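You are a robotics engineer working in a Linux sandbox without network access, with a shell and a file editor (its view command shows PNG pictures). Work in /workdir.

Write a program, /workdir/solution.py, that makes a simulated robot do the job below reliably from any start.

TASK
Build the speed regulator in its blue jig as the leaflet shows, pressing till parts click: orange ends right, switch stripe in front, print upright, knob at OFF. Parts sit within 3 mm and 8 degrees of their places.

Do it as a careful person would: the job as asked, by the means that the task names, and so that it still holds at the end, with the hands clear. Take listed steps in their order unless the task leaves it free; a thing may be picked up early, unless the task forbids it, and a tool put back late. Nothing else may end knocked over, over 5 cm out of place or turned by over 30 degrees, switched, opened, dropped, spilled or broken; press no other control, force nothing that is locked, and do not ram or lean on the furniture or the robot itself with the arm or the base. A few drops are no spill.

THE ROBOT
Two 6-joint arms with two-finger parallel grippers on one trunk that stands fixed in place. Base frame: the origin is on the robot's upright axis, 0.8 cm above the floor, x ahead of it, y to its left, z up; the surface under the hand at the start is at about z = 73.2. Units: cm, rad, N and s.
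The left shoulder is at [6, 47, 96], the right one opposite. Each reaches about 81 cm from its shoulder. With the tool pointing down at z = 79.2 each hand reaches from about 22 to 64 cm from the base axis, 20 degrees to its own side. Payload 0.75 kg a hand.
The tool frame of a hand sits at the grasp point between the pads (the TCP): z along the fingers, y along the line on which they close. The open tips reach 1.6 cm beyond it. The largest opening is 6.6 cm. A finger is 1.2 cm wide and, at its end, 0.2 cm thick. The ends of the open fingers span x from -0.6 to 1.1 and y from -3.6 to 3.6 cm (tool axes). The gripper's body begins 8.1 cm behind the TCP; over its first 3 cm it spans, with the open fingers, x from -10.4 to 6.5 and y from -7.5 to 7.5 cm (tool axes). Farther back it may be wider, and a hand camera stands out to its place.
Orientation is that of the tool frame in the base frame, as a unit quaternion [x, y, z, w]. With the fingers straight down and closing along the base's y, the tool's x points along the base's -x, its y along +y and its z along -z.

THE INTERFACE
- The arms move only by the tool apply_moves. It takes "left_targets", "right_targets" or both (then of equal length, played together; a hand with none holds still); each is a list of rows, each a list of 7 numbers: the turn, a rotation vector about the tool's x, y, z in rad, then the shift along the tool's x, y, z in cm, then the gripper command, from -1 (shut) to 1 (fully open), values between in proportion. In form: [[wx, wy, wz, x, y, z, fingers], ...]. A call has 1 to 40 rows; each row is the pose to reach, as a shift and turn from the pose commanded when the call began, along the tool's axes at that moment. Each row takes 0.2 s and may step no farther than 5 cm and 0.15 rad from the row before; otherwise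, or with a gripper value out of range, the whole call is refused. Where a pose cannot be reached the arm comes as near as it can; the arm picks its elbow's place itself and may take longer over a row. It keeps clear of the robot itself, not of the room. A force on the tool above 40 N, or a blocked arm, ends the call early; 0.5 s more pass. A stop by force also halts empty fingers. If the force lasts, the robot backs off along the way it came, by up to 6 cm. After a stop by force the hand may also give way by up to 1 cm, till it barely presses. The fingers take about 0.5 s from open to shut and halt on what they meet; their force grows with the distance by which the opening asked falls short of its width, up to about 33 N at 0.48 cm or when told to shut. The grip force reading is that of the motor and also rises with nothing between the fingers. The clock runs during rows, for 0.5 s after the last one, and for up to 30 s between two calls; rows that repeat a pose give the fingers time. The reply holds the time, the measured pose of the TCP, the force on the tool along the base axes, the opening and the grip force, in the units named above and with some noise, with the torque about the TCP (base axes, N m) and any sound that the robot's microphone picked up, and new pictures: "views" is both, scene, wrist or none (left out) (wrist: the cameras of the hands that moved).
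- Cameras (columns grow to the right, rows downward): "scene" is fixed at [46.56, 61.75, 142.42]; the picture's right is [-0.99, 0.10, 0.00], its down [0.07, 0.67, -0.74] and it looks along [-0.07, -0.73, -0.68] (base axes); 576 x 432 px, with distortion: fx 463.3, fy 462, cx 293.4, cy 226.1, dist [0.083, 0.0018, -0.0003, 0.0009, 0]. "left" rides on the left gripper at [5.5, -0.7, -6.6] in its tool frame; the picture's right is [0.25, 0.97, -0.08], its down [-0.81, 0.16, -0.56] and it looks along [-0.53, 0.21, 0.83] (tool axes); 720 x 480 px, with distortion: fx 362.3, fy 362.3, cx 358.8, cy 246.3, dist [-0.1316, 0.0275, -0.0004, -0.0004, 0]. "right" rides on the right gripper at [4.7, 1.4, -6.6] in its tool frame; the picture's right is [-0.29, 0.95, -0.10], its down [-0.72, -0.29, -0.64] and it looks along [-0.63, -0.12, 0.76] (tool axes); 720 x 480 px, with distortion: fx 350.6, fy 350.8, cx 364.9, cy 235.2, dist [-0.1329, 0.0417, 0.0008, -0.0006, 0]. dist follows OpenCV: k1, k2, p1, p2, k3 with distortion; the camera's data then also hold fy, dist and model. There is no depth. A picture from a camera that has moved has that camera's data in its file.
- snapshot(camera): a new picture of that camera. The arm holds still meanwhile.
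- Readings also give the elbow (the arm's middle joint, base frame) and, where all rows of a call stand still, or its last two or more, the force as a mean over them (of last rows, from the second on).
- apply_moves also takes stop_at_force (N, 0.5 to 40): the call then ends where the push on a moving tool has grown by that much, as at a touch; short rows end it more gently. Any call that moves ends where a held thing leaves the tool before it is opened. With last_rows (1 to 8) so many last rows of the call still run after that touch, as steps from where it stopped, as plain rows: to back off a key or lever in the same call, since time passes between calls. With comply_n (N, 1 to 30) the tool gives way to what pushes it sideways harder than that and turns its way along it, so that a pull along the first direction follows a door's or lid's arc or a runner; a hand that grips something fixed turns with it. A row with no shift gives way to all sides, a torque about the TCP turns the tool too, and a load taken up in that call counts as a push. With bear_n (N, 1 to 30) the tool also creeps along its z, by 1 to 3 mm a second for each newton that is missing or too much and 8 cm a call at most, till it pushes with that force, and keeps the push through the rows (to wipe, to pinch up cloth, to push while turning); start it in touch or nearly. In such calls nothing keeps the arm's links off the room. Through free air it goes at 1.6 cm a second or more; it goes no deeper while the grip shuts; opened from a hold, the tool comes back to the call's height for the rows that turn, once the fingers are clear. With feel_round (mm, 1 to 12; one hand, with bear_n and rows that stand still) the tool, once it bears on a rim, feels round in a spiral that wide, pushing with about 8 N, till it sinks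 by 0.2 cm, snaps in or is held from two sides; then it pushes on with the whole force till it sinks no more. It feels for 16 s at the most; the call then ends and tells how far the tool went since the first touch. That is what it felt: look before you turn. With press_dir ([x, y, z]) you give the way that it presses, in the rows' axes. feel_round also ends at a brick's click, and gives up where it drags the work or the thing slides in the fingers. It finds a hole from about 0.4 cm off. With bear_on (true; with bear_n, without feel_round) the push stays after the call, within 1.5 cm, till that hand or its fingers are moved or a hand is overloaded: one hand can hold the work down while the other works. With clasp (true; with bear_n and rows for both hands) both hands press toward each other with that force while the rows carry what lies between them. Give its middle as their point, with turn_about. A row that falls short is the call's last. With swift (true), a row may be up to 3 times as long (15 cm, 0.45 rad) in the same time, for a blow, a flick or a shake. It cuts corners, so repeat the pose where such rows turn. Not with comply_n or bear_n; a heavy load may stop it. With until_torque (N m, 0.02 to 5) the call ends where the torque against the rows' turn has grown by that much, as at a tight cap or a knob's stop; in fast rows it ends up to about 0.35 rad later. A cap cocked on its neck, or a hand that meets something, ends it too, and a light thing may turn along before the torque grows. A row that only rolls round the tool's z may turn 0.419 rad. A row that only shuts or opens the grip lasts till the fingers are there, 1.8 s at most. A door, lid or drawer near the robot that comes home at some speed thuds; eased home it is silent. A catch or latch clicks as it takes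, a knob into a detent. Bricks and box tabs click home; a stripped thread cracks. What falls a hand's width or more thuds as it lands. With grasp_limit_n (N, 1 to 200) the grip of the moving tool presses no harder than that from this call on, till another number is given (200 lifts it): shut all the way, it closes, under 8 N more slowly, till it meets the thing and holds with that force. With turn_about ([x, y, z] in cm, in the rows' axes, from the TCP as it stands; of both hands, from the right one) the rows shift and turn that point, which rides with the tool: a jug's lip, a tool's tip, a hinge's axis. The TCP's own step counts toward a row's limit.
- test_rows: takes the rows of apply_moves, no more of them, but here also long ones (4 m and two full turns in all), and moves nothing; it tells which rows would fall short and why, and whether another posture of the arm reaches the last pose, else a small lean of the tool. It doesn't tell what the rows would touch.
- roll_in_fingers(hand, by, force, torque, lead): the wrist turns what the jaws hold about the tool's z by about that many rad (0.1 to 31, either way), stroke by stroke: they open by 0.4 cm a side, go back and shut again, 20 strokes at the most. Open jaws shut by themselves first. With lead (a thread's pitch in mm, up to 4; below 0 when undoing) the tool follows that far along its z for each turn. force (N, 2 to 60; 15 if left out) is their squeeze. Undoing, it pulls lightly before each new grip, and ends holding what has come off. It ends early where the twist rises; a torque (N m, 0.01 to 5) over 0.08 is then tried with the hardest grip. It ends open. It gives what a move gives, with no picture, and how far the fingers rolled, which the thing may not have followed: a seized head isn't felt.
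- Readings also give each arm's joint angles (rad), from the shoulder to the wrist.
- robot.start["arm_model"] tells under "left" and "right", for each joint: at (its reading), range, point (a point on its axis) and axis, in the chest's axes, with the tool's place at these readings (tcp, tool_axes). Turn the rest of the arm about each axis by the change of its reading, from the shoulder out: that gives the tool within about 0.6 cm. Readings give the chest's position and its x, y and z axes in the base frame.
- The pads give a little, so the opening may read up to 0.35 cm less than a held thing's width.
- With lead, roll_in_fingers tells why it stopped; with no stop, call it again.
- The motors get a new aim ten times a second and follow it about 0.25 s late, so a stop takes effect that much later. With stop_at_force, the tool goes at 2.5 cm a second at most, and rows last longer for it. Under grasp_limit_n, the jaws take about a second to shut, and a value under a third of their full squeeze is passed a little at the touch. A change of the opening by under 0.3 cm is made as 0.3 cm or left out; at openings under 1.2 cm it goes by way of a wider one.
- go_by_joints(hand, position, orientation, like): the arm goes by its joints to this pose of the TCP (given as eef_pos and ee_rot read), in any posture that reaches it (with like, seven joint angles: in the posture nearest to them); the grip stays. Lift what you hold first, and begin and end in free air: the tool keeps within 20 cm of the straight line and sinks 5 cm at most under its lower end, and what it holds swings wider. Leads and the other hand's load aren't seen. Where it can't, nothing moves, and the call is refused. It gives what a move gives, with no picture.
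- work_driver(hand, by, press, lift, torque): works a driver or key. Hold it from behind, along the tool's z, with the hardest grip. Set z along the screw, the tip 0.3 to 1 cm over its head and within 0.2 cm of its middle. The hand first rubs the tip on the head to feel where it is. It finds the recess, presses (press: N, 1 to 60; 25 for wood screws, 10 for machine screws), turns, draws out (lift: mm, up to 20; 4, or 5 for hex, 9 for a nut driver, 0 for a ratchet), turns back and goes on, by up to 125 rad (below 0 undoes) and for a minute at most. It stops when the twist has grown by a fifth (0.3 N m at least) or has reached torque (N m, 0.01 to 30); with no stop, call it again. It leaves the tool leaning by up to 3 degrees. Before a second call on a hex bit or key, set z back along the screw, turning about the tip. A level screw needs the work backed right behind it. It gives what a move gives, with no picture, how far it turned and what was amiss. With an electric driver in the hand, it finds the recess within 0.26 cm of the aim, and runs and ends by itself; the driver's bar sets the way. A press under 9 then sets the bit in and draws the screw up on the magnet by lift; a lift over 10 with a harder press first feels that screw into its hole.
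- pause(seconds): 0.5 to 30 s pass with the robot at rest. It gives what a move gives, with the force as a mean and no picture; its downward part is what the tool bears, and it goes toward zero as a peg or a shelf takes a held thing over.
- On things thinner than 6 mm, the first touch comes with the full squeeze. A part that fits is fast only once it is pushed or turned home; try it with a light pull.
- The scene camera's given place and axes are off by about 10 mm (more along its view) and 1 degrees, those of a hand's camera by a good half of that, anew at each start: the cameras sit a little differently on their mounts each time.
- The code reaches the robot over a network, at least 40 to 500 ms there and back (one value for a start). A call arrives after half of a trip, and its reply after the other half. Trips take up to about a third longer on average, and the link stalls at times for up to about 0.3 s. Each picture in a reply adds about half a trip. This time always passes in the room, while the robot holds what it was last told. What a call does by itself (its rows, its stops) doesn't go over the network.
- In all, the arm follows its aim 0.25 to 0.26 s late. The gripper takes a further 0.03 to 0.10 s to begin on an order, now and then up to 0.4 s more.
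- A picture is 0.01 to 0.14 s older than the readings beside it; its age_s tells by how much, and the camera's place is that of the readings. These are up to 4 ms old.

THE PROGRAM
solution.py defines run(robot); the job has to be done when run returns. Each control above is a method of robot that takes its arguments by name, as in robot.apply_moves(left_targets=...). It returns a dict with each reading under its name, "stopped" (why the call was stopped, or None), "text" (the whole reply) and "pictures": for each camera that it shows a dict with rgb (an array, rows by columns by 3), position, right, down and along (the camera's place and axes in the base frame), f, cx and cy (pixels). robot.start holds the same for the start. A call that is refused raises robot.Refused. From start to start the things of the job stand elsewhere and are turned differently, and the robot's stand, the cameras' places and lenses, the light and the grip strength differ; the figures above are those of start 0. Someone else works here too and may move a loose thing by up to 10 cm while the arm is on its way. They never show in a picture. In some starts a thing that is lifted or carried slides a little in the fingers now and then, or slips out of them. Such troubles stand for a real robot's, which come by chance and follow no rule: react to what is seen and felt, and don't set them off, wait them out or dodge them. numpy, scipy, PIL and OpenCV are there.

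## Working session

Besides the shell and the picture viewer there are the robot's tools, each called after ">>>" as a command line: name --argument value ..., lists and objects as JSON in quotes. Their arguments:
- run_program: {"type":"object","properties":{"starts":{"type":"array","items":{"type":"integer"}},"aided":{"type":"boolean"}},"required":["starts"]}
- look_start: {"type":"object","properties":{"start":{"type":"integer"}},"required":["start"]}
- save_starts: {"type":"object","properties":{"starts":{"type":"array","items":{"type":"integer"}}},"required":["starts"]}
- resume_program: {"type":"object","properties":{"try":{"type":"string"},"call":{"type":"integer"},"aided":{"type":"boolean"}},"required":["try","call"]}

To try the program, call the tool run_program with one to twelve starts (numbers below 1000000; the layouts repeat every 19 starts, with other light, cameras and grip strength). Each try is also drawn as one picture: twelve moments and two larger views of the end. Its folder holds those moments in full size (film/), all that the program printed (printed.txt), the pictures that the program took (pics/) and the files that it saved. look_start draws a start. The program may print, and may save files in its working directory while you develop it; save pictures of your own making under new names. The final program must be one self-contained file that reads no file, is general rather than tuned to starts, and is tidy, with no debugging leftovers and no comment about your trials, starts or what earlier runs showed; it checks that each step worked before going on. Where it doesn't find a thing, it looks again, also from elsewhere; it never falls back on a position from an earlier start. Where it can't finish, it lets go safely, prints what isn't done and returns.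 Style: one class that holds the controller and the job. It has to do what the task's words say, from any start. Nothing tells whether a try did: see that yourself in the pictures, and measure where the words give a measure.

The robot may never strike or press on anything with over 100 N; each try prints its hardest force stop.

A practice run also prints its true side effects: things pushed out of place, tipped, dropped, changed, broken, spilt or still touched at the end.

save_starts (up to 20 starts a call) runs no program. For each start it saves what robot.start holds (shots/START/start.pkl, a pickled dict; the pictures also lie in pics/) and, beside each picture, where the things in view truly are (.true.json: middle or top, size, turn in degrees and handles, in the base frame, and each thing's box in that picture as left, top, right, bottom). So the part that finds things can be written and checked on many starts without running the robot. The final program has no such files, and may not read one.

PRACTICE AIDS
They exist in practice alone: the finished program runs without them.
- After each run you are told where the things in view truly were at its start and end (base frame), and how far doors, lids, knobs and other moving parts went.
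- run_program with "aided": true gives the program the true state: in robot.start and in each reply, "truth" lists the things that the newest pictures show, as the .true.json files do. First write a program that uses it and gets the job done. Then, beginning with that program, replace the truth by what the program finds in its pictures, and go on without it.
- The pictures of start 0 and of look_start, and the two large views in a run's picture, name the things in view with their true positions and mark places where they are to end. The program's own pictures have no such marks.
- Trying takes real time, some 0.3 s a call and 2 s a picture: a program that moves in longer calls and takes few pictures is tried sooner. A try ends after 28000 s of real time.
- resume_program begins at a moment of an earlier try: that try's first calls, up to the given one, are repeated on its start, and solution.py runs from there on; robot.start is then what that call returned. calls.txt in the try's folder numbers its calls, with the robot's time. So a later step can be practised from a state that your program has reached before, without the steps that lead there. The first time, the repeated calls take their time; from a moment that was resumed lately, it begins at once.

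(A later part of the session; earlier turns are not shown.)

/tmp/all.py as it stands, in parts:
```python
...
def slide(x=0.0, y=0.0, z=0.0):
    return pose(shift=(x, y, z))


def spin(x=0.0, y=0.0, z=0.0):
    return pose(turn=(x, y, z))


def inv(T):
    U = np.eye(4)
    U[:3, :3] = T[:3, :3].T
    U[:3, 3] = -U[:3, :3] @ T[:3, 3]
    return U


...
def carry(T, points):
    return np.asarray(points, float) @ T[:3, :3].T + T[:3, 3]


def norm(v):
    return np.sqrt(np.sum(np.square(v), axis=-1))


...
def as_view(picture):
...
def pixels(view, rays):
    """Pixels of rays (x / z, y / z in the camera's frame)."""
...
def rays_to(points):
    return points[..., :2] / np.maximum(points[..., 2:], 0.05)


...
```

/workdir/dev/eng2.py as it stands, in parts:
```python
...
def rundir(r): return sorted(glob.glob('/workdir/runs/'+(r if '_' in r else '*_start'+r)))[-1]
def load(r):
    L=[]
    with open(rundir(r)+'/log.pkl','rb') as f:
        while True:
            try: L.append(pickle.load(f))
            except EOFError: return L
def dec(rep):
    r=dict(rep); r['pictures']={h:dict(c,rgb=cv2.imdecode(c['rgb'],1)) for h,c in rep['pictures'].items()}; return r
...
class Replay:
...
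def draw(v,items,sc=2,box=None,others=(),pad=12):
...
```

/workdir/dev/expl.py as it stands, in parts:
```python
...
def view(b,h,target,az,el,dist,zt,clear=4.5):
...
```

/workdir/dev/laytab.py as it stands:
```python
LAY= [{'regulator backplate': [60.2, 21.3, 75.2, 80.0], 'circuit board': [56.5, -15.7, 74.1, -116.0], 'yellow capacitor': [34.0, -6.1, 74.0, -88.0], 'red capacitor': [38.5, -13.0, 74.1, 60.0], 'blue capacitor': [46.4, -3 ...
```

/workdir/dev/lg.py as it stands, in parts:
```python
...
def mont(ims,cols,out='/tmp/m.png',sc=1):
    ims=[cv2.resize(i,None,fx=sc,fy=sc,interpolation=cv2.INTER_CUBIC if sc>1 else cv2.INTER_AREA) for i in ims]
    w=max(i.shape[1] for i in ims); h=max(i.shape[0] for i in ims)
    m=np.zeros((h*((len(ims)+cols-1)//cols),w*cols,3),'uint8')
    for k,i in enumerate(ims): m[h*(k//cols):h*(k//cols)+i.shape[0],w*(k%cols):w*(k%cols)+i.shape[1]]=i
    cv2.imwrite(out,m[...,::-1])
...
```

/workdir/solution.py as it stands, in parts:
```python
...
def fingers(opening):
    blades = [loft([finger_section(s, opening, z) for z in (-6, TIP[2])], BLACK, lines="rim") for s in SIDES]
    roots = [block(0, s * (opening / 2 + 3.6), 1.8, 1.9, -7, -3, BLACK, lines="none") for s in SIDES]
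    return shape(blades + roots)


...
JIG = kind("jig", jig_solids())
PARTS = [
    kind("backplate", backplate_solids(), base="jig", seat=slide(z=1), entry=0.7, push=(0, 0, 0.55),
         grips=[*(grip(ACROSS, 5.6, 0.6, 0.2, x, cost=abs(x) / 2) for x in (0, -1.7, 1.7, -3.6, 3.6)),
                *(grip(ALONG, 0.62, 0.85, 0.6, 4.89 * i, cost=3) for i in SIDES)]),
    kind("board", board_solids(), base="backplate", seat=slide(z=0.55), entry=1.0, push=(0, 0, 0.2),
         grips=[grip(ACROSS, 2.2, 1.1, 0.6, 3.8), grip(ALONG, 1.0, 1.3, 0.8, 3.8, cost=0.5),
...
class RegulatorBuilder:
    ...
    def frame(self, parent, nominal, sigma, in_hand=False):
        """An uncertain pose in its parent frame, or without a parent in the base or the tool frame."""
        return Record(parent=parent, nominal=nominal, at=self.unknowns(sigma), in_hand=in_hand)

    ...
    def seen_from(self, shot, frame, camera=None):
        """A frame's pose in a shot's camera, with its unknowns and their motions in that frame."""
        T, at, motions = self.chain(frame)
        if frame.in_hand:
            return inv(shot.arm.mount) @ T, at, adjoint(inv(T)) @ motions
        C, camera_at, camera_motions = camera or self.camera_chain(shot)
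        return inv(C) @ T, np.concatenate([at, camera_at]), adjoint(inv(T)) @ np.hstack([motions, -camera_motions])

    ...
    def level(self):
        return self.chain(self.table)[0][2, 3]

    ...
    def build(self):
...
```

```bash
cd /workdir && tail -n +121 runs/017_start24/trace.txt | grep -v "track jig" | cut -c1-130
```

```text
161   track red ca True 0.85 0.87 1.00 [-0.1 0.3 0.1][-0.00 -0.03 -0.02]
162     grip  F [-0 -0 2] w 3.38
165   descend x3 [0.05 -0.06 0.18]
166     nudge  F [-1 1 2] w 3.38
167     grip  F [-2 3 3] w 1.87
170   track board True 0.73 0.33 0.53 [0.1 0.1 -0.8][-0.10 -0.08 0.00]
170   track red ca True 0.56 0.72 0.80 [0.7 -0.8 -0.6][-0.06 -0.01 0.01]
175   descend x5 [-0.03 -0.05 0.05]
176   track board True 0.79 0.28 0.47 [0.1 -0.0 -0.7][-0.07 -0.05 0.01]
176   track red ca True 0.59 0.67 0.81 [-0.5 -0.5 -0.0][-0.02 -0.02 -0.04]
184   descend x8 [0.05 0.03 0.04]
185   track board True 0.81 0.24 0.46 [0.0 -0.1 -0.6][-0.06 -0.05 0.02]
185   track red ca True 0.59 0.66 0.81 [-0.1 -0.6 0.4][-0.01 -0.01 -0.03]
193   descend x8 [-0.06 0.02 0.00]
194   track board True 0.81 0.28 0.45 [0.0 -0.0 -0.5][-0.05 -0.01 0.00]
194   track red ca True 0.61 0.66 0.80 [-1.4 0.8 0.6][0.02 -0.01 0.04]
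195     nudge [1.3 -1.1 1.0][0.03 -0.00 -0.05] F [3 -2 2] w 1.87
196     fit [1.4 -1.1 0.9][0.03 0.00 -0.09] F [2 -2 7] w 1.87
197     fit [1.3 -1.0 0.9][0.01 -0.00 -0.12] F [2 -2 9] w 1.87
198     fit [1.3 -1.1 0.8][0.02 0.00 -0.14] F [3 -3 15] w 1.87
199     fit [1.3 -1.1 0.8][0.01 0.01 -0.14] F [1 -2 17] w 1.87
200     fit [1.3 -1.1 0.8][0.01 0.01 -0.15] F [1 -1 18] w 1.87
201     fit [1.4 -1.0 0.8][0.01 0.02 -0.14] F [3 -2 21] w 1.87
202     fit [1.3 -1.1 0.8][0.01 0.02 -0.15] F [3 -1 24] w 1.87
203     fit [1.3 -1.1 0.8][0.03 0.00 -0.12] F [-3 2 9] w 1.87
204     grip [1.3 -1.1 0.8][0.05 0.01 -0.13] F [-4 2 4] w 2.88
207   track red ca True 0.52 0.70 0.99 [-1.3 -3.4 -0.1][0.05 0.03 0.28]
207 PLAN blue capacitor [-0.8 1.1 96.8][35.24 -4.29 -0.04] left cost 0.7 w 2.0 lean -5 seat 0.7s
209   track blue c True 0.87 0.81 1.00 [-0.8 -0.9 0.4][0.01 -0.02 -0.04]
211   track blue c True 0.75 0.80 1.00 [0.1 -0.2 -0.1][-0.07 -0.01 -0.05]
212     grip  F [-1 1 2] w 3.38
216   descend x4 [-0.05 -0.02 -0.06]
217     nudge  F [-4 5 2] w 3.38
218     grip  F [-3 4 1] w 1.87
221   track board True 0.82 0.43 0.37 [0.1 0.1 0.1][0.00 -0.06 0.01]
221   track blue c True 0.51 0.84 0.83 [-0.9 -1.4 1.0][-0.04 -0.06 -0.19]
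225   descend x4 [-0.04 -0.04 -0.07]
226   track board True 0.79 0.34 0.31 [0.1 0.2 0.1][-0.04 -0.04 0.01]
226   track blue c True 0.49 0.74 0.84 [-0.2 -2.5 0.0][-0.04 -0.03 -0.11]
228   descend x2 [-0.01 0.00 -0.03]
229   track board True 0.84 0.33 0.31 [-0.1 0.3 0.0][0.01 -0.04 0.01]
229   track blue c True 0.47 0.77 0.84 [-0.2 -1.0 -0.0][0.00 -0.00 -0.02]
230     nudge [0.2 0.6 -0.2][0.06 0.02 -0.12] F [2 -0 3] w 1.87
231     fit [0.2 0.6 0.0][0.06 0.03 -0.21] F [-2 2 12] w 1.87
232     fit [0.2 0.5 0.0][0.06 0.04 -0.21] F [1 -2 12] w 1.87
233     fit [0.0 0.4 0.0][0.05 0.06 -0.22] F [-1 -0 16] w 1.87
234     fit [0.1 0.6 0.1][0.04 0.05 -0.22] F [-0 1 18] w 1.87
235     fit [0.1 0.5 0.2][0.04 0.02 -0.23] F [1 -1 19] w 1.87
236    !! None {'heard': 'snap'}
236     fit [0.1 0.5 0.2][0.07 0.02 -0.33] F [3 -4 19] w 1.87
237     fit [0.2 0.5 0.2][0.07 0.03 -0.34] F [2 -4 24] w 1.87
238     fit [0.1 0.4 0.1][0.09 0.01 -0.33] F [-1 -1 12] w 1.87
239     grip [-0.1 0.6 0.0][0.01 -0.06 -0.34] F [-1 1 1] w 2.88
242   track blue c True 0.74 0.73 0.96 [-1.5 1.1 0.2][0.06 0.05 0.20]
242 PLAN switch [-0.5 0.6 -70.1][47.99 -17.89 -0.11] right cost 2.5 w 2.0 lean 1 stop [0.0 0.0 -60.0][30.91 0.00 73.63] 0.4s
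245   track switch True 0.56 0.63 1.00 [0.3 0.0 0.0][-0.01 -0.03 0.13]
247   track switch True 0.54 0.61 1.00 [0.2 -0.3 0.2][-0.02 -0.08 0.12]
248     grip  F [2 1 1] w 3.38
251   descend x3 [0.05 -0.10 -0.06]
252     nudge  F [0 -1 2] w 3.38
253     grip  F [-2 -2 4] w 1.87
256   track switch True 0.67 0.50 0.79 [0.4 -0.2 0.1][-0.01 0.00 0.11]
257   descend x1 [0.18 -0.09 -0.05]
258   track switch True 0.50 0.43 0.80 [-0.5 -0.1 -0.9][0.02 0.01 -0.03]
259     nudge  F [0 -0 4] w 1.87
260     grip  F [0 1 2] w 3.38
261 PLAN switch [-0.4 -0.1 -60.5][31.09 -0.06 0.04] left cost 0.8 w 2.0 lean -0 seat 0.6s
264   track switch True 0.68 0.54 1.00 [0.5 -0.5 1.0][-0.05 0.08 0.24]
266   track switch True 0.60 0.49 1.00 [0.1 0.2 -0.0][-0.00 -0.01 -0.05]
267     grip  F [-1 -1 1] w 3.38
271   descend x4 [0.01 0.02 -0.04]
272     nudge  F [-1 1 3] w 3.38
273     grip  F [-1 2 2] w 1.87
276   track board True 0.77 0.20 0.38 [0.0 0.0 -1.1][-0.05 -0.07 0.03]
276   track switch True 0.52 0.51 0.84 [0.1 -0.5 -0.2][-0.05 -0.01 -0.10]
283   descend x7 [-0.01 0.04 -0.02]
284   track board None 0.78 0.11 0.35 [-0.0 -0.1 -1.0][-0.01 -0.02 0.01]
284   track switch True 0.52 0.36 0.84 [0.1 -0.7 -0.0][-0.02 -0.01 0.09]
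289   descend x5 [0.02 0.01 0.07]
290   track board None 0.78 0.19 0.35 [-0.0 -0.1 -1.0][-0.02 0.01 -0.00]
290   track switch True 0.50 0.38 0.83 [0.0 -0.0 0.1][-0.00 -0.00 0.01]
291     nudge [0.2 -0.3 -0.1][0.07 0.19 0.29] F [-0 -0 8] w 1.87
292    !! None {'heard': 'snap'}
292     fit [0.3 -0.3 0.1][0.03 0.16 0.18] F [1 -1 11] w 1.87
293     fit [0.3 -0.4 0.2][0.02 0.17 0.17] F [2 -2 19] w 1.87
294     fit [0.4 -0.4 0.2][0.01 0.18 0.17] F [-4 1 23] w 1.87
295     fit [0.4 -0.4 0.2][0.01 0.18 0.16] F [-1 1 25] w 1.87
296     fit [0.4 -0.4 0.2][0.01 0.18 0.16] F [3 -3 26] w 1.87
297     fit [0.4 -0.4 0.2][0.02 0.19 0.16] F [2 -3 29] w 1.87
298     fit [0.4 -0.3 0.2][0.00 0.18 0.16] F [-4 3 27] w 1.87
299     fit [0.5 -0.2 0.1][0.02 0.16 0.16] F [-2 2 15] w 1.87
300     grip [0.1 -0.0 0.2][-0.11 0.07 -0.23] F [-0 0 1] w 2.88
303   track switch True 0.66 0.39 1.00 [-0.4 0.2 0.1][0.02 -0.05 0.26]
303 PLAN cover [0.3 -0.2 -75.6][53.68 -2.24 -0.01] left cost 4.0 w 5.6 lean -36 seat 2.0s
305   track cover None 0.97 0.82 0.15 [-0.1 0.2 -0.1][-0.04 0.06 0.07]
305  find cover False 
307  find cover True ('[0.1 -0.3 -75.6][53.66 -2.28 0.05]', 1)
307 PLAN cover [0.1 -0.3 -75.6][53.66 -2.28 0.05] left cost 4.0 w 5.6 lean -36 seat 2.0s
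309   track cover None 0.98 0.80 0.15 [-0.2 0.4 -0.1][-0.09 0.09 0.02]
309  find cover False 
311  find cover True ('[0.1 -0.4 -75.7][53.69 -2.27 -0.04]', 1)
311 PLAN cover [0.1 -0.4 -75.7][53.69 -2.27 -0.04] left cost 4.0 w 5.6 lean -36 seat 2.1s
313   track cover None 0.97 0.73 0.19 [-0.3 0.4 0.0][-0.10 0.06 0.12]
313  find cover False 
315  find cover True ('[0.2 -0.2 -75.6][53.63 -2.25 0.04]', 1)
315 PLAN cover [0.2 -0.2 -75.6][53.63 -2.25 0.04] left cost 4.0 w 5.6 lean -36 seat 2.1s
317   track cover None 0.97 0.80 0.15 [-0.2 0.2 -0.1][-0.06 0.10 0.03]
317  find cover False 
319  find cover True ('[0.2 -0.4 -75.7][53.67 -2.27 -0.02]', 1)
319 PLAN cover [0.2 -0.4 -75.7][53.67 -2.27 -0.02] left cost 4.0 w 5.6 lean -36 seat 2.0s
321   track cover None 0.98 0.80 0.16 [-0.5 0.4 -0.0][-0.08 0.05 0.07]
321  find cover False 
323  find cover True ('[0.2 -0.2 -75.6][53.65 -2.26 0.00]', 1)
323 PLAN cover [0.2 -0.2 -75.6][53.65 -2.26 0.00] left cost 4.0 w 5.6 lean -36 seat 2.1s
325   track cover None 0.98 0.77 0.15 [-0.3 0.3 -0.1][-0.09 0.07 0.07]
325  find cover False 
327  find cover True ('[0.2 -0.3 -75.7][53.66 -2.28 0.02]', 1)
327 PLAN cover [0.2 -0.3 -75.7][53.66 -2.28 0.02] left cost 4.0 w 5.6 lean -36 seat 2.2s
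329   track cover None 0.97 0.79 0.16 [-0.4 0.3 -0.0][-0.09 0.05 0.06]
329  find cover False 
331  find cover True ('[0.1 -0.5 -75.7][53.71 -2.27 -0.05]', 1)
331 PLAN cover [0.1 -0.5 -75.7][53.71 -2.27 -0.05] left cost 4.0 w 5.6 lean -36 seat 2.1s
333   track cover None 0.97 0.81 0.16 [-0.4 0.5 0.1][-0.12 0.02 0.12]
333  find cover False 
333 PLAN knob [-2.6 -0.6 -85.0][43.87 6.33 -0.02] left cost 0.5 w 2.8 lean 1 seat 1.0s
335   track knob True 0.80 0.78 1.00 [-2.0 1.7 0.5][-0.03 0.08 -0.36]
337   track knob True 0.70 0.79 1.00 [-1.7 1.8 -0.6][-0.05 0.11 -0.30]
338     grip  F [-0 1 1] w 4.18
342   descend x4 [0.03 0.02 0.06]
343     nudge  F [0 0 2] w 4.18
344     grip  F [2 -3 0] w 2.59
347   track switch True 0.53 0.43 0.78 [0.6 -0.1 -0.0][0.10 -0.10 0.00]
347   track knob True 0.64 0.79 0.88 [2.2 0.4 -7.9][0.01 0.15 -0.04]
354   descend x7 [-0.01 0.05 -0.03]
355   track switch True 0.57 0.31 0.45 [0.2 -0.2 0.3][0.05 -0.01 0.04]
355   track knob True 0.59 0.75 0.88 [0.0 0.2 -0.3][-0.01 0.00 -0.01]
360   descend x5 [0.06 -0.01 -0.03]
361   track switch True 0.61 0.32 0.45 [0.2 -0.0 -0.2][0.01 0.03 0.02]
361   track knob True 0.60 0.75 0.88 [0.0 -0.1 0.1][-0.00 0.00 -0.00]
362     nudge [0.1 -0.0 0.2][0.03 0.07 -0.05] F [1 -0 1] w 2.59
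363     fit [-0.0 0.1 0.2][-0.02 0.05 -0.31] F [3 -2 5] w 2.59
364     fit [0.0 0.0 0.2][-0.01 0.07 -0.36] F [3 -2 12] w 2.59
365     fit [0.0 -0.1 0.3][-0.02 0.07 -0.38] F [-1 0 14] w 2.59
366     fit [0.0 -0.1 0.3][-0.03 0.07 -0.39] F [0 1 17] w 2.59
367     fit [0.0 -0.1 0.3][-0.04 0.06 -0.41] F [6 -4 21] w 2.59
368    !! None {'heard': 'snap'}
368     fit [-0.1 -0.1 0.3][-0.06 0.06 -0.47] F [-1 -0 22] w 2.59
369     fit [-0.0 -0.0 0.2][-0.07 0.05 -0.48] F [-0 -0 21] w 2.59
370     fit [-0.1 0.0 0.2][-0.07 0.02 -0.47] F [-2 1 8] w 2.59
371     grip [-0.1 0.2 0.2][-0.12 -0.00 -0.47] F [-2 2 0] w 3.71
374   track knob True 0.70 0.72 0.96 [-3.8 0.1 8.5][0.01 0.02 -0.21]
375 END backplate fitted [0.1 0.0 -0.0][-0.04 -0.05 0.06]
375 END board fitted [0.0 0.0 -0.2][-0.04 0.04 0.10]
375 END yellow capacitor fitted [0.9 0.9 -179.6][0.00 0.00 -0.11]
375 END red capacitor fitted [-3.0 3.2 -179.6][-0.02 -0.03 0.07]
375 END blue capacitor fitted [1.0 1.3 -180.0][0.07 -0.05 -0.21]
375 END switch fitted [0.0 0.2 0.6][0.14 0.06 0.20]
375 END knob fitted [-3.7 -0.1 7.7][-0.05 0.02 -0.68]
```

```bash
cd /workdir && ls runs/017_start24/film | head -20; ls /tmp/*.png pics | head -30; ls runs | tr '\n' ' '; grep -n "snap" runs/017_start24/calls.txt | head -3; cd dev; python3 - <<'E'
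from eng2 import *
L=load('017_start24')
print(L[129][2]['text'])
print([ (t) for t in L[374][2]['truth']])
E
```

```text
00_0s.png
01_28s.png
02_69s.png
03_112s.png
04_142s.png
05_185s.png
06_234s.png
07_291s.png
08_361s.png
09_502s.png
10_627s.png
11_751s.png
/tmp/m.png
/tmp/m2.png

pics:
002_start0 004_start1 004_start16 004_start2 005_start1 005_start12 005_start16 005_start2 005_start9 006_start1 007_start1 007_start8 008_start1 008_start8 009_start1 009_start8 010_start8 011_start8 012_start11 012_start3 013_start3 014_start1 014_start10 015_start100 015_start102 015_start103 015_start107 015_start109 015_start110 015_start111 015_start95 015_start96 015_start97 015_start98 015_start99 016_start103 017_start24 3:3 7.7 s snapshot
5:5 10.4 s snapshot
7:7 13.2 s snapshot
time_s: 265.1
left_eef_pos: [48.73, 17.13, 77.54]
left_ee_rot: [0.61, 0.792, -0.022, 0.015]
left_force: [-1.3, 0.4, 9.0]
left_wrist_torque: [-0.06, -0.05, 0.01]
left_grip_width: 1.87
left_grasp_force: 33.2
left_joint angles: [0.592, 0.801, 0.0, 1.297, 0.052, 1.018, -0.749]
left_elbow: [27.31, 32.71, 112.61]
right_eef_pos: [29.76, -42.46, 97.42]
right_ee_rot: [0.017, 1.0, -0.011, -0.004]
right_force: [3.9, 0.4, -0.5]
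right_wrist_torque: [0.07, -0.06, -0.01]
right_grip_width: 6.59
right_grasp_force: 0.1
right_joint angles: [0.204, -0.335, 0.0, 2.206, -0.019, 1.283, 0.241]
right_elbow: [1.92, -47.89, 126.31]
left joints allow a turn about the tool's z of: [2.269, -3.665]
chest position: [-0.04, -0.01, 95.99]
chest axes: [[1.0, 0.0, 0.0001], [0.0, 1.0, 0.0001], [-0.0001, -0.0001, 1.0]]
heard: snap
[{'name': 'regulator backplate', 'centre': [49.4, 13.5, 75.3], 'size': [10.4, 5.6, 1.6], 'yaw': -79.0, 'tilt': 0, 'foot_top_z': [74.5, 76.1]}, {'name': 'circuit board', 'centre': [49.4, 13.4, 76.1], 'size': [8.9, 4.3, 1.8], 'yaw': -79.0, 'tilt': 0, 'foot_top_z': [75.2, 77.0]}, {'name': 'yellow capacitor', 'centre': [48.7, 17.1, 76.2], 'size': [0.7, 2.0, 1.5], 'yaw': -78.0, 'tilt': 0, 'foot_top_z': [75.4, 76.9]}, {'name': 'red capacitor', 'centre': [48.9, 15.7, 76.4], 'size': [0.9, 2.0, 1.7], 'yaw': 99.0, 'tilt': 0, 'foot_top_z': [75.6, 77.3]}, {'name': 'blue capacitor', 'centre': [49.8, 11.3, 76.4], 'size': [1.1, 2.0, 1.9], 'yaw': -79.0, 'tilt': 0, 'foot_top_z': [75.4, 77.3]}, {'name': 'rotary switch', 'centre': [49.4, 13.4, 77.4], 'size': [2.0, 2.0, 4.0], 'yaw': -79.0, 'tilt': 0, 'foot_top_z': [75.4, 79.4]}, {'name': 'regulator cover', 'centre': [53.5, -2.4, 74.7], 'size': [10.4, 5.6, 2.4], 'yaw': -76.0, 'tilt': 0, 'foot_top_z': [73.5, 75.9]}, {'name': 'regulator knob', 'centre': [49.4, 13.4, 79.1], 'size': [2.8, 2.8, 1.7], 'yaw': -72.0, 'tilt': 0, 'foot_top_z': [78.3, 80.0]}, {'name': 'regulator leaflet', 'centre': [74.8, 20.8, 86.8], 'size': [42.0, 19.3, 26.5], 'yaw': -92.0, 'tilt': 0, 'foot_top_z': [73.5, 100.1]}]
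```

```bash
cd /workdir/dev && export OMP_NUM_THREADS=1 && cat > leaf.py <<'E'
from eng2 import *
import re
# find wrist views that show the leaflet best and rectify them
from laytab import LAY
best=[]
for d in sorted(glob.glob('/workdir/runs/00[2-6]*'))+glob.glob('/workdir/runs/017*'):
    k=int(d.split('start')[1])%19; L=LAY[k]
    if 'regulator leaflet' not in L: continue
    v=L['regulator leaflet']; a=np.radians(v[3]); z=L['jig'][2]-.5
    W=slide(v[0]+9.7*np.sin(a),v[1]-9.7*np.cos(a),z)@spin(z=a)
    for j in glob.glob(d+'/pics/*t.json'):
        c=json.load(open(j)); 
        if 'position' not in c: continue
        C=np.eye(4); C[:3,:3]=np.array([c['right'],c['down'],c['along']]).T; C[:3,3]=c['position']
        P=carry(inv(C)@W,[(x,.5*h,h) for x in np.linspace(-20,20,9) for h in np.linspace(1,22,6)])
        r=rays_to(P); ok=(np.abs(r)<(1.05,.68)).all(1)
        best.append(((ok/norm(P)).sum(),ok.mean(),j,W))
best.sort(key=lambda b:-b[0]); print([(round(b[0],2),round(b[1],2),b[2]) for b in best[:6]])
_,_,j,W=best[int(sys.argv[1])]; c=json.load(open(j)); c['rgb']=cv2.imread(j.replace('.json','.png')); v=as_view(c)
x,s=np.meshgrid(np.linspace(-22,22,1320),np.linspace(27,-1,840)); P=np.stack([x,s*.447,s*.894],-1)
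uv=np.float32(pixels(v,rays_to(carry(inv(v.given)@W,P))))
cv2.imwrite('/tmp/m.png',cv2.remap(c['rgb'],uv,None,cv2.INTER_CUBIC))
E
python3 leaf.py 0
```

```text
[(np.float64(1.64), np.float64(0.56), '/workdir/runs/004_start2/pics/070_left.json'), (np.float64(1.59), np.float64(0.94), '/workdir/runs/017_start24/pics/011_left.json'), (np.float64(1.53), np.float64(0.5), '/workdir/runs/004_start2/pics/068_left.json'), (np.float64(1.38), np.float64(1.0), '/workdir/runs/002_start0/pics/003_right.json'), (np.float64(1.34), np.float64(0.39), '/workdir/runs/004_start2/pics/077_left.json'), (np.float64(1.28), np.float64(0.91), '/workdir/runs/004_start2/pics/023_left.json')]
```

View /tmp/m.png

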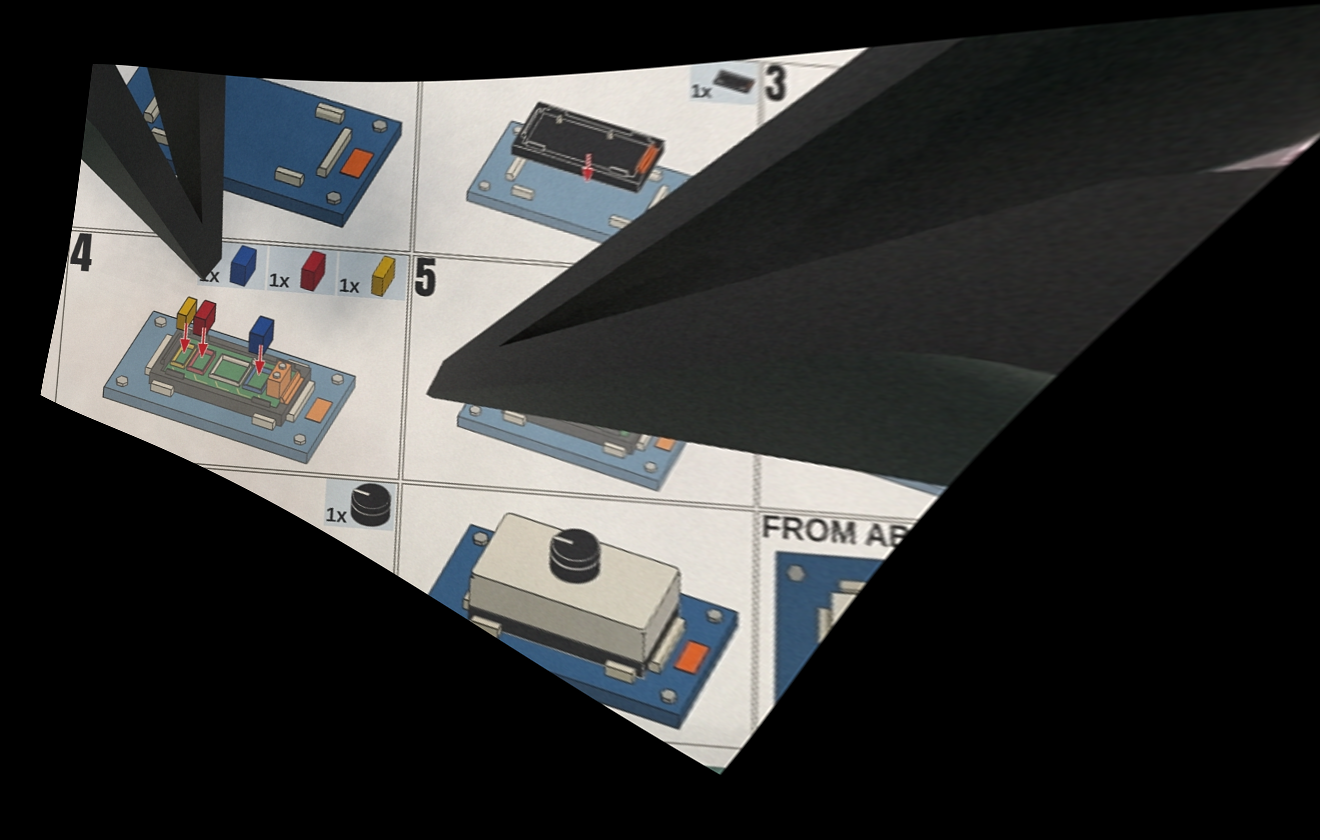

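```bash
cd /workdir/dev && export OMP_NUM_THREADS=1 OPENBLAS_NUM_THREADS=1 && cat > rep.py <<'E'
"""Replays a run with the code that made it; keeps every track call in /tmp/tr_RUN.pkl"""
import sys,os,pickle
from eng2 import Replay,End,rundir
r=sys.argv[1]; ns={}
os.chdir('/tmp')
src=open(rundir(r)+'/solution.py').read()
exec(compile(src,rundir(r)+'/solution.py','exec'),ns)
R=Replay(r); b=ns['Traced'](R); out=[]; b.keeping=False
def hook(view,thing,T0,res):
    f=getattr(thing,'fit',None)
    if f: out.append(dict(n=R.n,hand=view.shot.arm.name,name=thing.name,state=thing.state,T0=T0,T=f.T,res=res,score=f.score,mount=view.shot.arm.mount,width=view.shot.arm.width,camera=view.camera,level=b.level(),
        others={t.name:b.seen_from(view.shot,t.frame)[0] for t in b.things.values() if t.frame and t is not thing and not (t.frame.in_hand and t.holder is not view.shot.arm)}))
b.hook=hook
try: b.build()
except (End,Exception) as e: print(repr(e))
pickle.dump(out,open('/tmp/tr_%s.pkl'%r,'wb')); print(len(out))
E
time python3 rep.py 017_start24
cat >> eng2.py <<'E'
KINDS={k.name:k for k in (JIG,*PARTS)}
_L={}
def logof(r):
    if r not in _L: _L.clear(); _L[r]=load(r)
    return _L[r]
def tracks(r): return pickle.load(open('/tmp/tr_%s.pkl'%r,'rb'))
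def tview(r,t):
    v=as_view(dec(logof(r)[t['n']][2])['pictures'][t['hand']]); v.camera=t['camera']; v.up=v.camera[2,:3]
    v.blinds=[(fingers(t['width']),inv(t['mount']))]; v.known=[(KINDS[n].form,T) for n,T in t['others'].items() if T[2,3]>1]
    return v
E
python3 - <<'E'
from eng2 import *
r='017_start24'; ims=[]
for t in tracks(r):
    if t['state']=='held' and t['n'] in (126,153,194,229,290,361):
        v=tview(r,t); ims.append(draw(v,[(KINDS[t['name']].form,t['T'])],420,others=v.blinds+v.known,pad=30))
mont(ims,3)
E
```

```text
165
real	1m5.055s
user	1m2.349s
sys	0m1.513s
```

View /tmp/m.png

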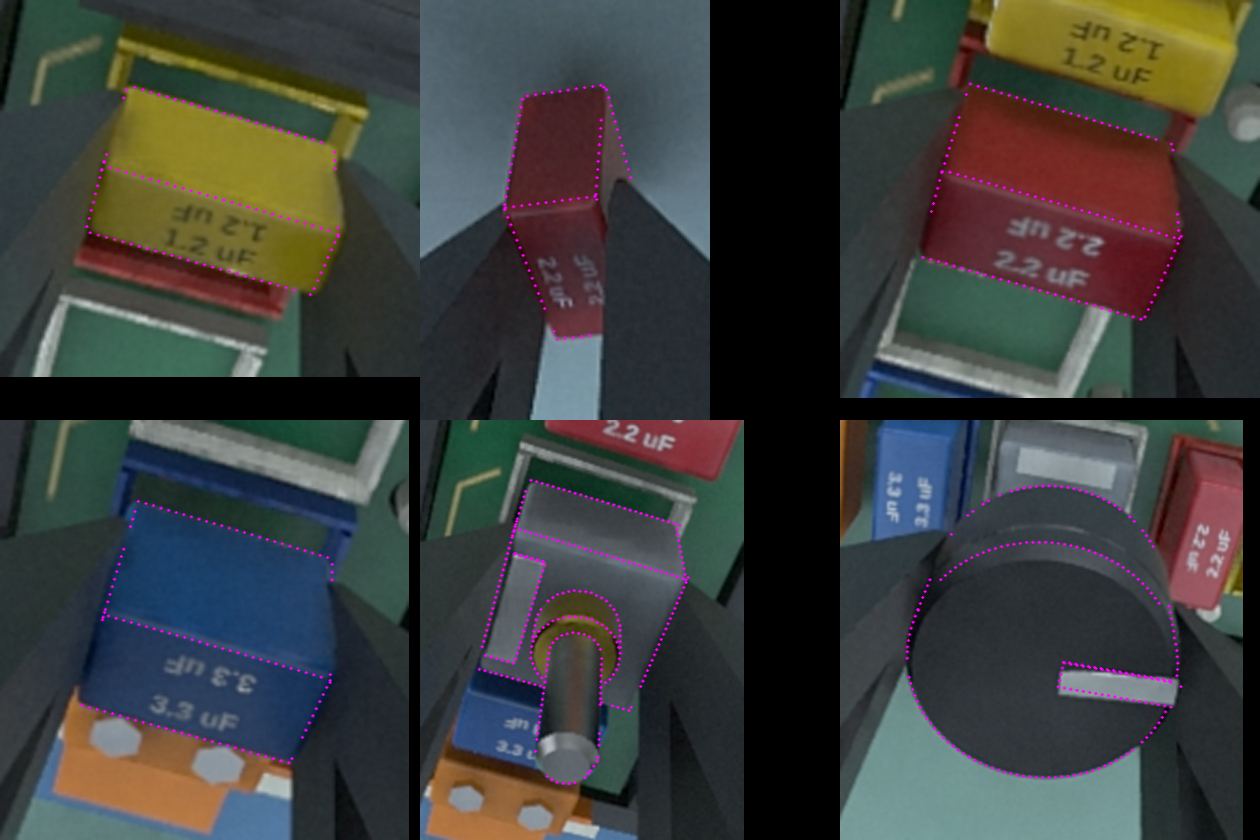

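```bash
cd /workdir/dev && export OMP_NUM_THREADS=1 && cat mod.py | head -90; cat par.json; python3 - <<'E'
from eng2 import *
r='017_start24'; ims=[]
for t in tracks(r):
    if (t['name']=='knob' and t['n'] in (337,347,374)) or (t['name']=='switch' and t['n'] in (256,266,303)):
        v=tview(r,t); P=pixels(v,rays_to(carry(t['T'],KINDS[t['name']].form.corners))); c=((P.min(0)+P.max(0))/2).astype(int); h=int(np.ptp(P,axis=0).max()/2+8)
        im=v.rgb[max(c[1]-h,0):c[1]+h,c[0]-h:c[0]+h]; im=cv2.resize(im,(440,440),interpolation=cv2.INTER_CUBIC)
        ims.append(np.uint8(np.clip((im-20)*(3.5 if t['name']=='knob' else 1.8),0,255)))
mont(ims,3)
E
```

```text
from eng import *
DARK=(58,58,66); ORANGE=(235,130,65); WHITE=(225,225,225); JIGB=(60,115,185); GREEN=(65,140,85); GREY=(130,135,155); BRASS=(170,140,55); STEEL=(160,175,170)
COL=dict(yellow=(225,195,55),red=(195,60,70),blue=(45,95,195))
def fingers(w):
    S=[]
    for s in(-1,1):
        def rg(z):
            k=(1.6-z)/4; y=w/2+0.01
            return [(.82+k*.8,s*(y+k*.389),z),(.82+k*.8,s*(y+.16+k*1.747),z),(-.187-k*1.422,s*(y+.16+k*1.747),z),(-.187-k*1.422,s*(y+k*.389),z)]
        S.append(loft([rg(-6),rg(1.6)],(45,45,45),lines='rim'))
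        S.append(block(0,s*(w/2+3.6),1.8,1.9,-7,-3.0,(45,45,45),lines='none'))
    return shape(S)
def calib(v):
    prior=certainty(0.006,0.4); form=fingers(v.width); T0=inv(v.mount)
    C=sorted([c for dz in np.arange(-1.5,1.51,.3) for c in shifts(v,form,slide(z=dz)@T0,60,count=1)],key=lambda c:-c[0])[:2]
    return max([refine(v,form,T,prior,reaches=(14,8,5,3,2),anchor=T0) for _,T in C],key=lambda f:f.score)
def jig(p):
    S=[block(0,0,p.hx,p.hy,-p.th,0,JIGB,rounding=p.r),block(p.ox,0,p.ohx,p.ohy,0,.02,ORANGE)]
    for i in(-1,1):
        S.append(block(i*p.ex,0,p.t,p.ehy,0,p.h,WHITE,(-i*p.b,0,p.bh)))
        for j in(-1,1):
            S.append(block(i*p.sx,j*p.sy,p.shx,p.t,0,p.h,WHITE,(0,-j*p.b,p.bh)))
            S+=placed(slide(i*p.bx,j*p.by)@spin(z=p.ba),[drum(0,0,[(p.br,0),(p.br,p.bz)],STEEL,6,lines='none')])
    return shape(S)
def back(p):
    S=[block(0,0,p.hx,p.hy,0,p.fl,DARK,lines='rim')]
    for i in(-1,1):
        S.append(block(i*(p.hx+p.ix)/2,0,(p.hx-p.ix)/2,p.hy,p.fl,p.h,DARK))
        S.append(block(0,i*(p.hy+p.iy)/2,p.ix,(p.hy-p.iy)/2,p.fl,p.h,DARK))
        S.append(block(i*p.ex,0,p.et,p.ehy,p.h,p.th,ORANGE if i>0 else DARK,(i*p.eb,0,p.bh)))
        for j in(-1,1): S.append(block(i*p.sx,j*p.sy,p.shx,p.st,p.h,p.th,DARK,(0,j*p.sb,p.bh)))
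    S.append(block(p.ox,0,p.ohx,p.ehy,p.h,p.h+.02,ORANGE))
    for x in(p.p1,p.p2): S.append(drum(x,p.py,[(p.pr,p.fl),(p.pr,p.ph-.12),(p.pr/2,p.ph)],WHITE,12,lines='rim'))
    return shape(S)
def board(p):
    S=[block(0,0,p.hx,p.hy,0,p.th,GREEN),block(p.tx,p.ty,p.thx,p.thy,p.th,p.tz,ORANGE,rounding=p.tr)]
    for x in(-3,1.2): S.append(drum(x,p.py,[(p.pr,p.th),(p.pr,p.th+.002)],(50,60,60),12))
    for j in(-1,1): S.append(drum(p.tx,p.ty+j*.55,[(.3,p.tz),(.3,p.tz+.12)],STEEL,6,lines='none'))
    for x,hx,c in((p.xy,.35,COL['yellow']),(p.xr,.45,COL['red']),(p.xs,1.,WHITE),(p.xb,.55,COL['blue'])):
        for i in(-1,1):
            S.append(block(x+i*(hx+p.gap+p.t),p.y,p.t,1+p.gap+2*p.t,p.th,p.h,c,(-i*p.b,0,p.bh)))
            S.append(block(x,p.y+i*(1+p.gap+p.t),hx+p.gap,p.t,p.th,p.h,c,(0,-i*p.b,p.bh)))
    return shape(S)
def cover(p):
    return shape([block(0,0,p.hx,p.hy,0,p.h,WHITE),drum(p.x,p.y,[(p.r,p.h),(p.r,p.h+.005)],(40,45,45),20)])
def cap(c): return lambda p: shape([block(0,0,p.hx,p.hy,0,p.h,COL[c],rounding=p.r)])
def switch(p):
    return shape([block(0,0,p.hx,p.hx,0,p.h,GREY,rounding=p.r),block(0,p.sy,p.shx,p.shy,p.h,p.h+p.st,WHITE),drum(0,0,[(p.br,p.h),(p.br,p.bz)],BRASS,16),drum(0,0,[(p.sr,p.bz),(p.sr,p.sz-p.c),(p.sr-p.cr,p.sz)],STEEL,16,lines='rim')])
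def knob(p):
    return shape([drum(0,0,[(p.r,0),(p.r,p.h-p.c),(p.r-p.c,p.h)],DARK,48),block(p.x,0,p.hx,p.hy,p.h,p.h+.02,WHITE)])
M={'jig':(jig,dict(hx=8.,hy=4.5,th=.8,r=.1,ox=6.9,ohx=.6,ohy=1.2,ex=5.5,t=.25,ehy=2.,h=.7,b=.12,bh=.15,sx=3.8,sy=3.1,shx=.8,bx=7.1,by=3.6,br=.45,bz=.25,ba=0.)),
'backplate':(back,dict(hx=5.2,hy=2.8,fl=.4,h=1.,ix=4.55,iy=2.25,ex=4.7,et=.14,ehy=1.6,th=1.5,sx=3.6,sy=2.36,shx=.7,st=.1,ox=5.,ohx=.17,p1=-3.,p2=1.2,py=1.7,pr=.2,ph=1.,eb=.15,sb=.15,bh=.2)),
'board':(board,dict(hx=4.45,hy=2.15,th=.2,tx=3.8,ty=0.,thx=.55,thy=1.2,tz=1.7,tr=.1,xy=-3.75,xr=-2.35,xs=0.,xb=2.25,y=0.,gap=.08,t=.08,h=.65,b=.05,bh=.08,py=1.73,pr=.28)),
'cover':(cover,dict(hx=5.2,hy=2.8,h=2.4,x=0.,y=0.,r=.6)),
'yellow':(cap('yellow'),dict(hx=.35,hy=1.,h=1.5,r=.08)),'red':(cap('red'),dict(hx=.45,hy=1.,h=1.7,r=.08)),'blue':(cap('blue'),dict(hx=.55,hy=1.,h=1.9,r=.08)),
'switch':(switch,dict(hx=1.,h=1.5,r=.08,sy=-.72,shx=.75,shy=.2,st=.02,br=.48,bz=2.,sr=.3,sz=4.,c=.15,cr=.1)),
'knob':(knob,dict(r=1.4,h=1.7,c=.06,x=-.8,hx=.58,hy=.14))}
import os
if os.path.exists('par.json'):
    for k,p in json.load(open('par.json')).items(): M[k][1].update(p)
def savepar(): json.dump({k:v[1] for k,v in M.items()},open('par.json','w'))
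exec(open('laytab.py').read())
RUNS=['005_start1','005_start2','005_start16','005_start9','005_start12']
def handeye(run):
    f=f'he_{run}.npy'
    if not os.path.exists(f):
        F=[calib(mkview(c)) for c in pics(run)[::6] if c['rep'][c['hand']+'_grip_width']>6]; np.save(f,max(F,key=lambda f:f.score).T)
    return np.load(f)
def getobs(name,init=False):
    obs=[]; form=M[name][0](Record(**M[name][1])); f=f'pose_{name}.pkl'
    old=pickle.load(open(f,'rb')) if os.path.exists(f) and not init else None
    for run in RUNS:
        F=handeye(run); L=LAY[int(run.split('start')[1])%19]
        for c in pics(run,name):
            v=mkview(c); t=tr(c,name)
            if name=='jig': j=L['jig']; W=slide(j[0],j[1],j[2]+.3)@spin(z=np.radians(j[3]))
            elif t: W=slide(*t['centre'][:2],t['foot_top_z'][0])@spin(z=np.radians(t['yaw']))
            else: continue
            T0=F@inv(v.tool)@W; oth=[(fingers(v.width),F)]; prior=certainty(.08,1.5)
            if old: T=old[len(obs)]
            else:
                C=sorted([c for dz in (-1,-.5,0,.5,1) for a in (-.05,0,.05) for c in shifts(v,form,slide(z=dz)@T0@spin(z=a),70,oth,count=1)],key=lambda c:-c[0])[:3]
                T=max([refine(v,form,T,prior,oth,reaches=(14,8,5,3,2)[(name in('yellow','red','blue','switch')):],anchor=T0) for _,T in C],key=lambda f:f.score).T
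            obs.append(Record(view=v,T=T,prior=prior,anchor=T0,others=oth,run=run,W=W,F=F))
    return obs
def saveobs(name,obs): pickle.dump([o.T for o in obs],open(f'pose_{name}.pkl','wb'))
def show(name,obs,idx,size=500):
    form=M[name][0](Record(**M[name][1])); return [draw(obs[k].view,[(form,obs[k].T)],size,others=obs[k].others) for k in idx]
{"jig": {"hx": 8, "hy": 4.600803033666758, "th": 1.0178310924326026, "r": 0.2037518200635165, "ox": 7.004824665126307, "ohx": 0.6085695259335424, "ohy": 1.2156644343228684, "ex": 5.553799120755542, "t": 0.3062976858276167, "ehy": 2.008202830479111, "h": 0.6943159395296755, "b": 0.14968477307602013, "bh": 0.23180386361076757, "sx": 4.0017057785764445, "sy": 3.15491122462825, "shx": 0.8071977855475458, "bx": 7.1, "by": 3.6, "br": 0.45, "bz": 0.25, "ba": 0.0}, "backplate": {"hx": 5.2, "hy": 2.7955803623255115, "fl": 0.5791118566197301, "h": 1.044088335246376, "ix": 4.582480297507343, "iy": 2.278314147780338, "ex": 4.720512768441393, "et": 0.14314778354825577, "ehy": 1.6114351721011924, "th": 1.5604539247202132, "sx": 3.4106907014234307, "sy": 2.373765463507477, "shx": 0.6991214087095137, "st": 0.09702150115823571, "ox": 5.056218133965352, "ohx": 0.1274219783846852, "p1": -3.0064367851143707, "p2": 1.203346174790007, "py": 1.729200289911749, "pr": 0.1949438588286336, "ph": 1.278171892711787, "eb": 0.13667497629493983, "sb": 0.12, "bh": 0.26863756804685696}, "board": {"hx": 4.45, "hy": 2.1523383146989477, "th": 0.204497314787168, "tx": 3.801235679001537, "ty": 0.0022251808394191555, "thx": 0.4989429068013501, "thy": 1.0973153437252707, "tz": 1.7857791985874187, "tr": 0.08058036656138923, "xy": -3.6979419756445675, "xr": -2.2987981091527483, "xs": 0.001970870982284787, "xb": 2.200367398254313, "y": 0.0022387935643268576, "gap": 0.03841913839697686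, "t": 0.08453926705020844, "h": 0.6033443736395033, "b": 0.07165691771406832, "bh": 0.14487622230588298, "py": 1.7201783337782246, "pr": 0.25886857565120025}, "cover": {"hx": 5.2, "hy": 2.8026259789998442, "h": 2.359392763276119, "x": 0.0010114415153068981, "y": 0.0013940655397000467, "r": 0.6070741942417364}, "yellow": {"hx": 0.34686237662544955, "hy": 1.0, "h": 1.5142019092249968, "r": 0.04761395950625985}, "red": {"hx": 0.4479168087223302, "hy": 1.0, "h": 1.7205084634306278, "r": 0.08143937435781737}, "blue": {"hx": 0.5518936282005171, "hy": 1.0, "h": 1.9125108732846343, "r": 0.07797140100995496}, "switch": {"hx": 1.0, "h": 1.633914869378924, "r": 0.16807989607697457, "sy": -0.7631287925912519, "shx": 0.6871879600903589, "shy": 0.1811940333961326, "st": 0.022555228249471867, "br": 0.4929712707380926, "bz": 2.197934818502719, "sr": 0.283545603758757, "sz": 4.002970146253942, "c": 0.17585954147151361, "cr": 0.059694376135455016}, "knob": {"r": 1.4, "h": 1.7000824282903864, "c": 0.001040267162645786, "x": -0.8262250629269642, "hx": 0.627461289588189, "hy": 0.14716459945296265}}
```

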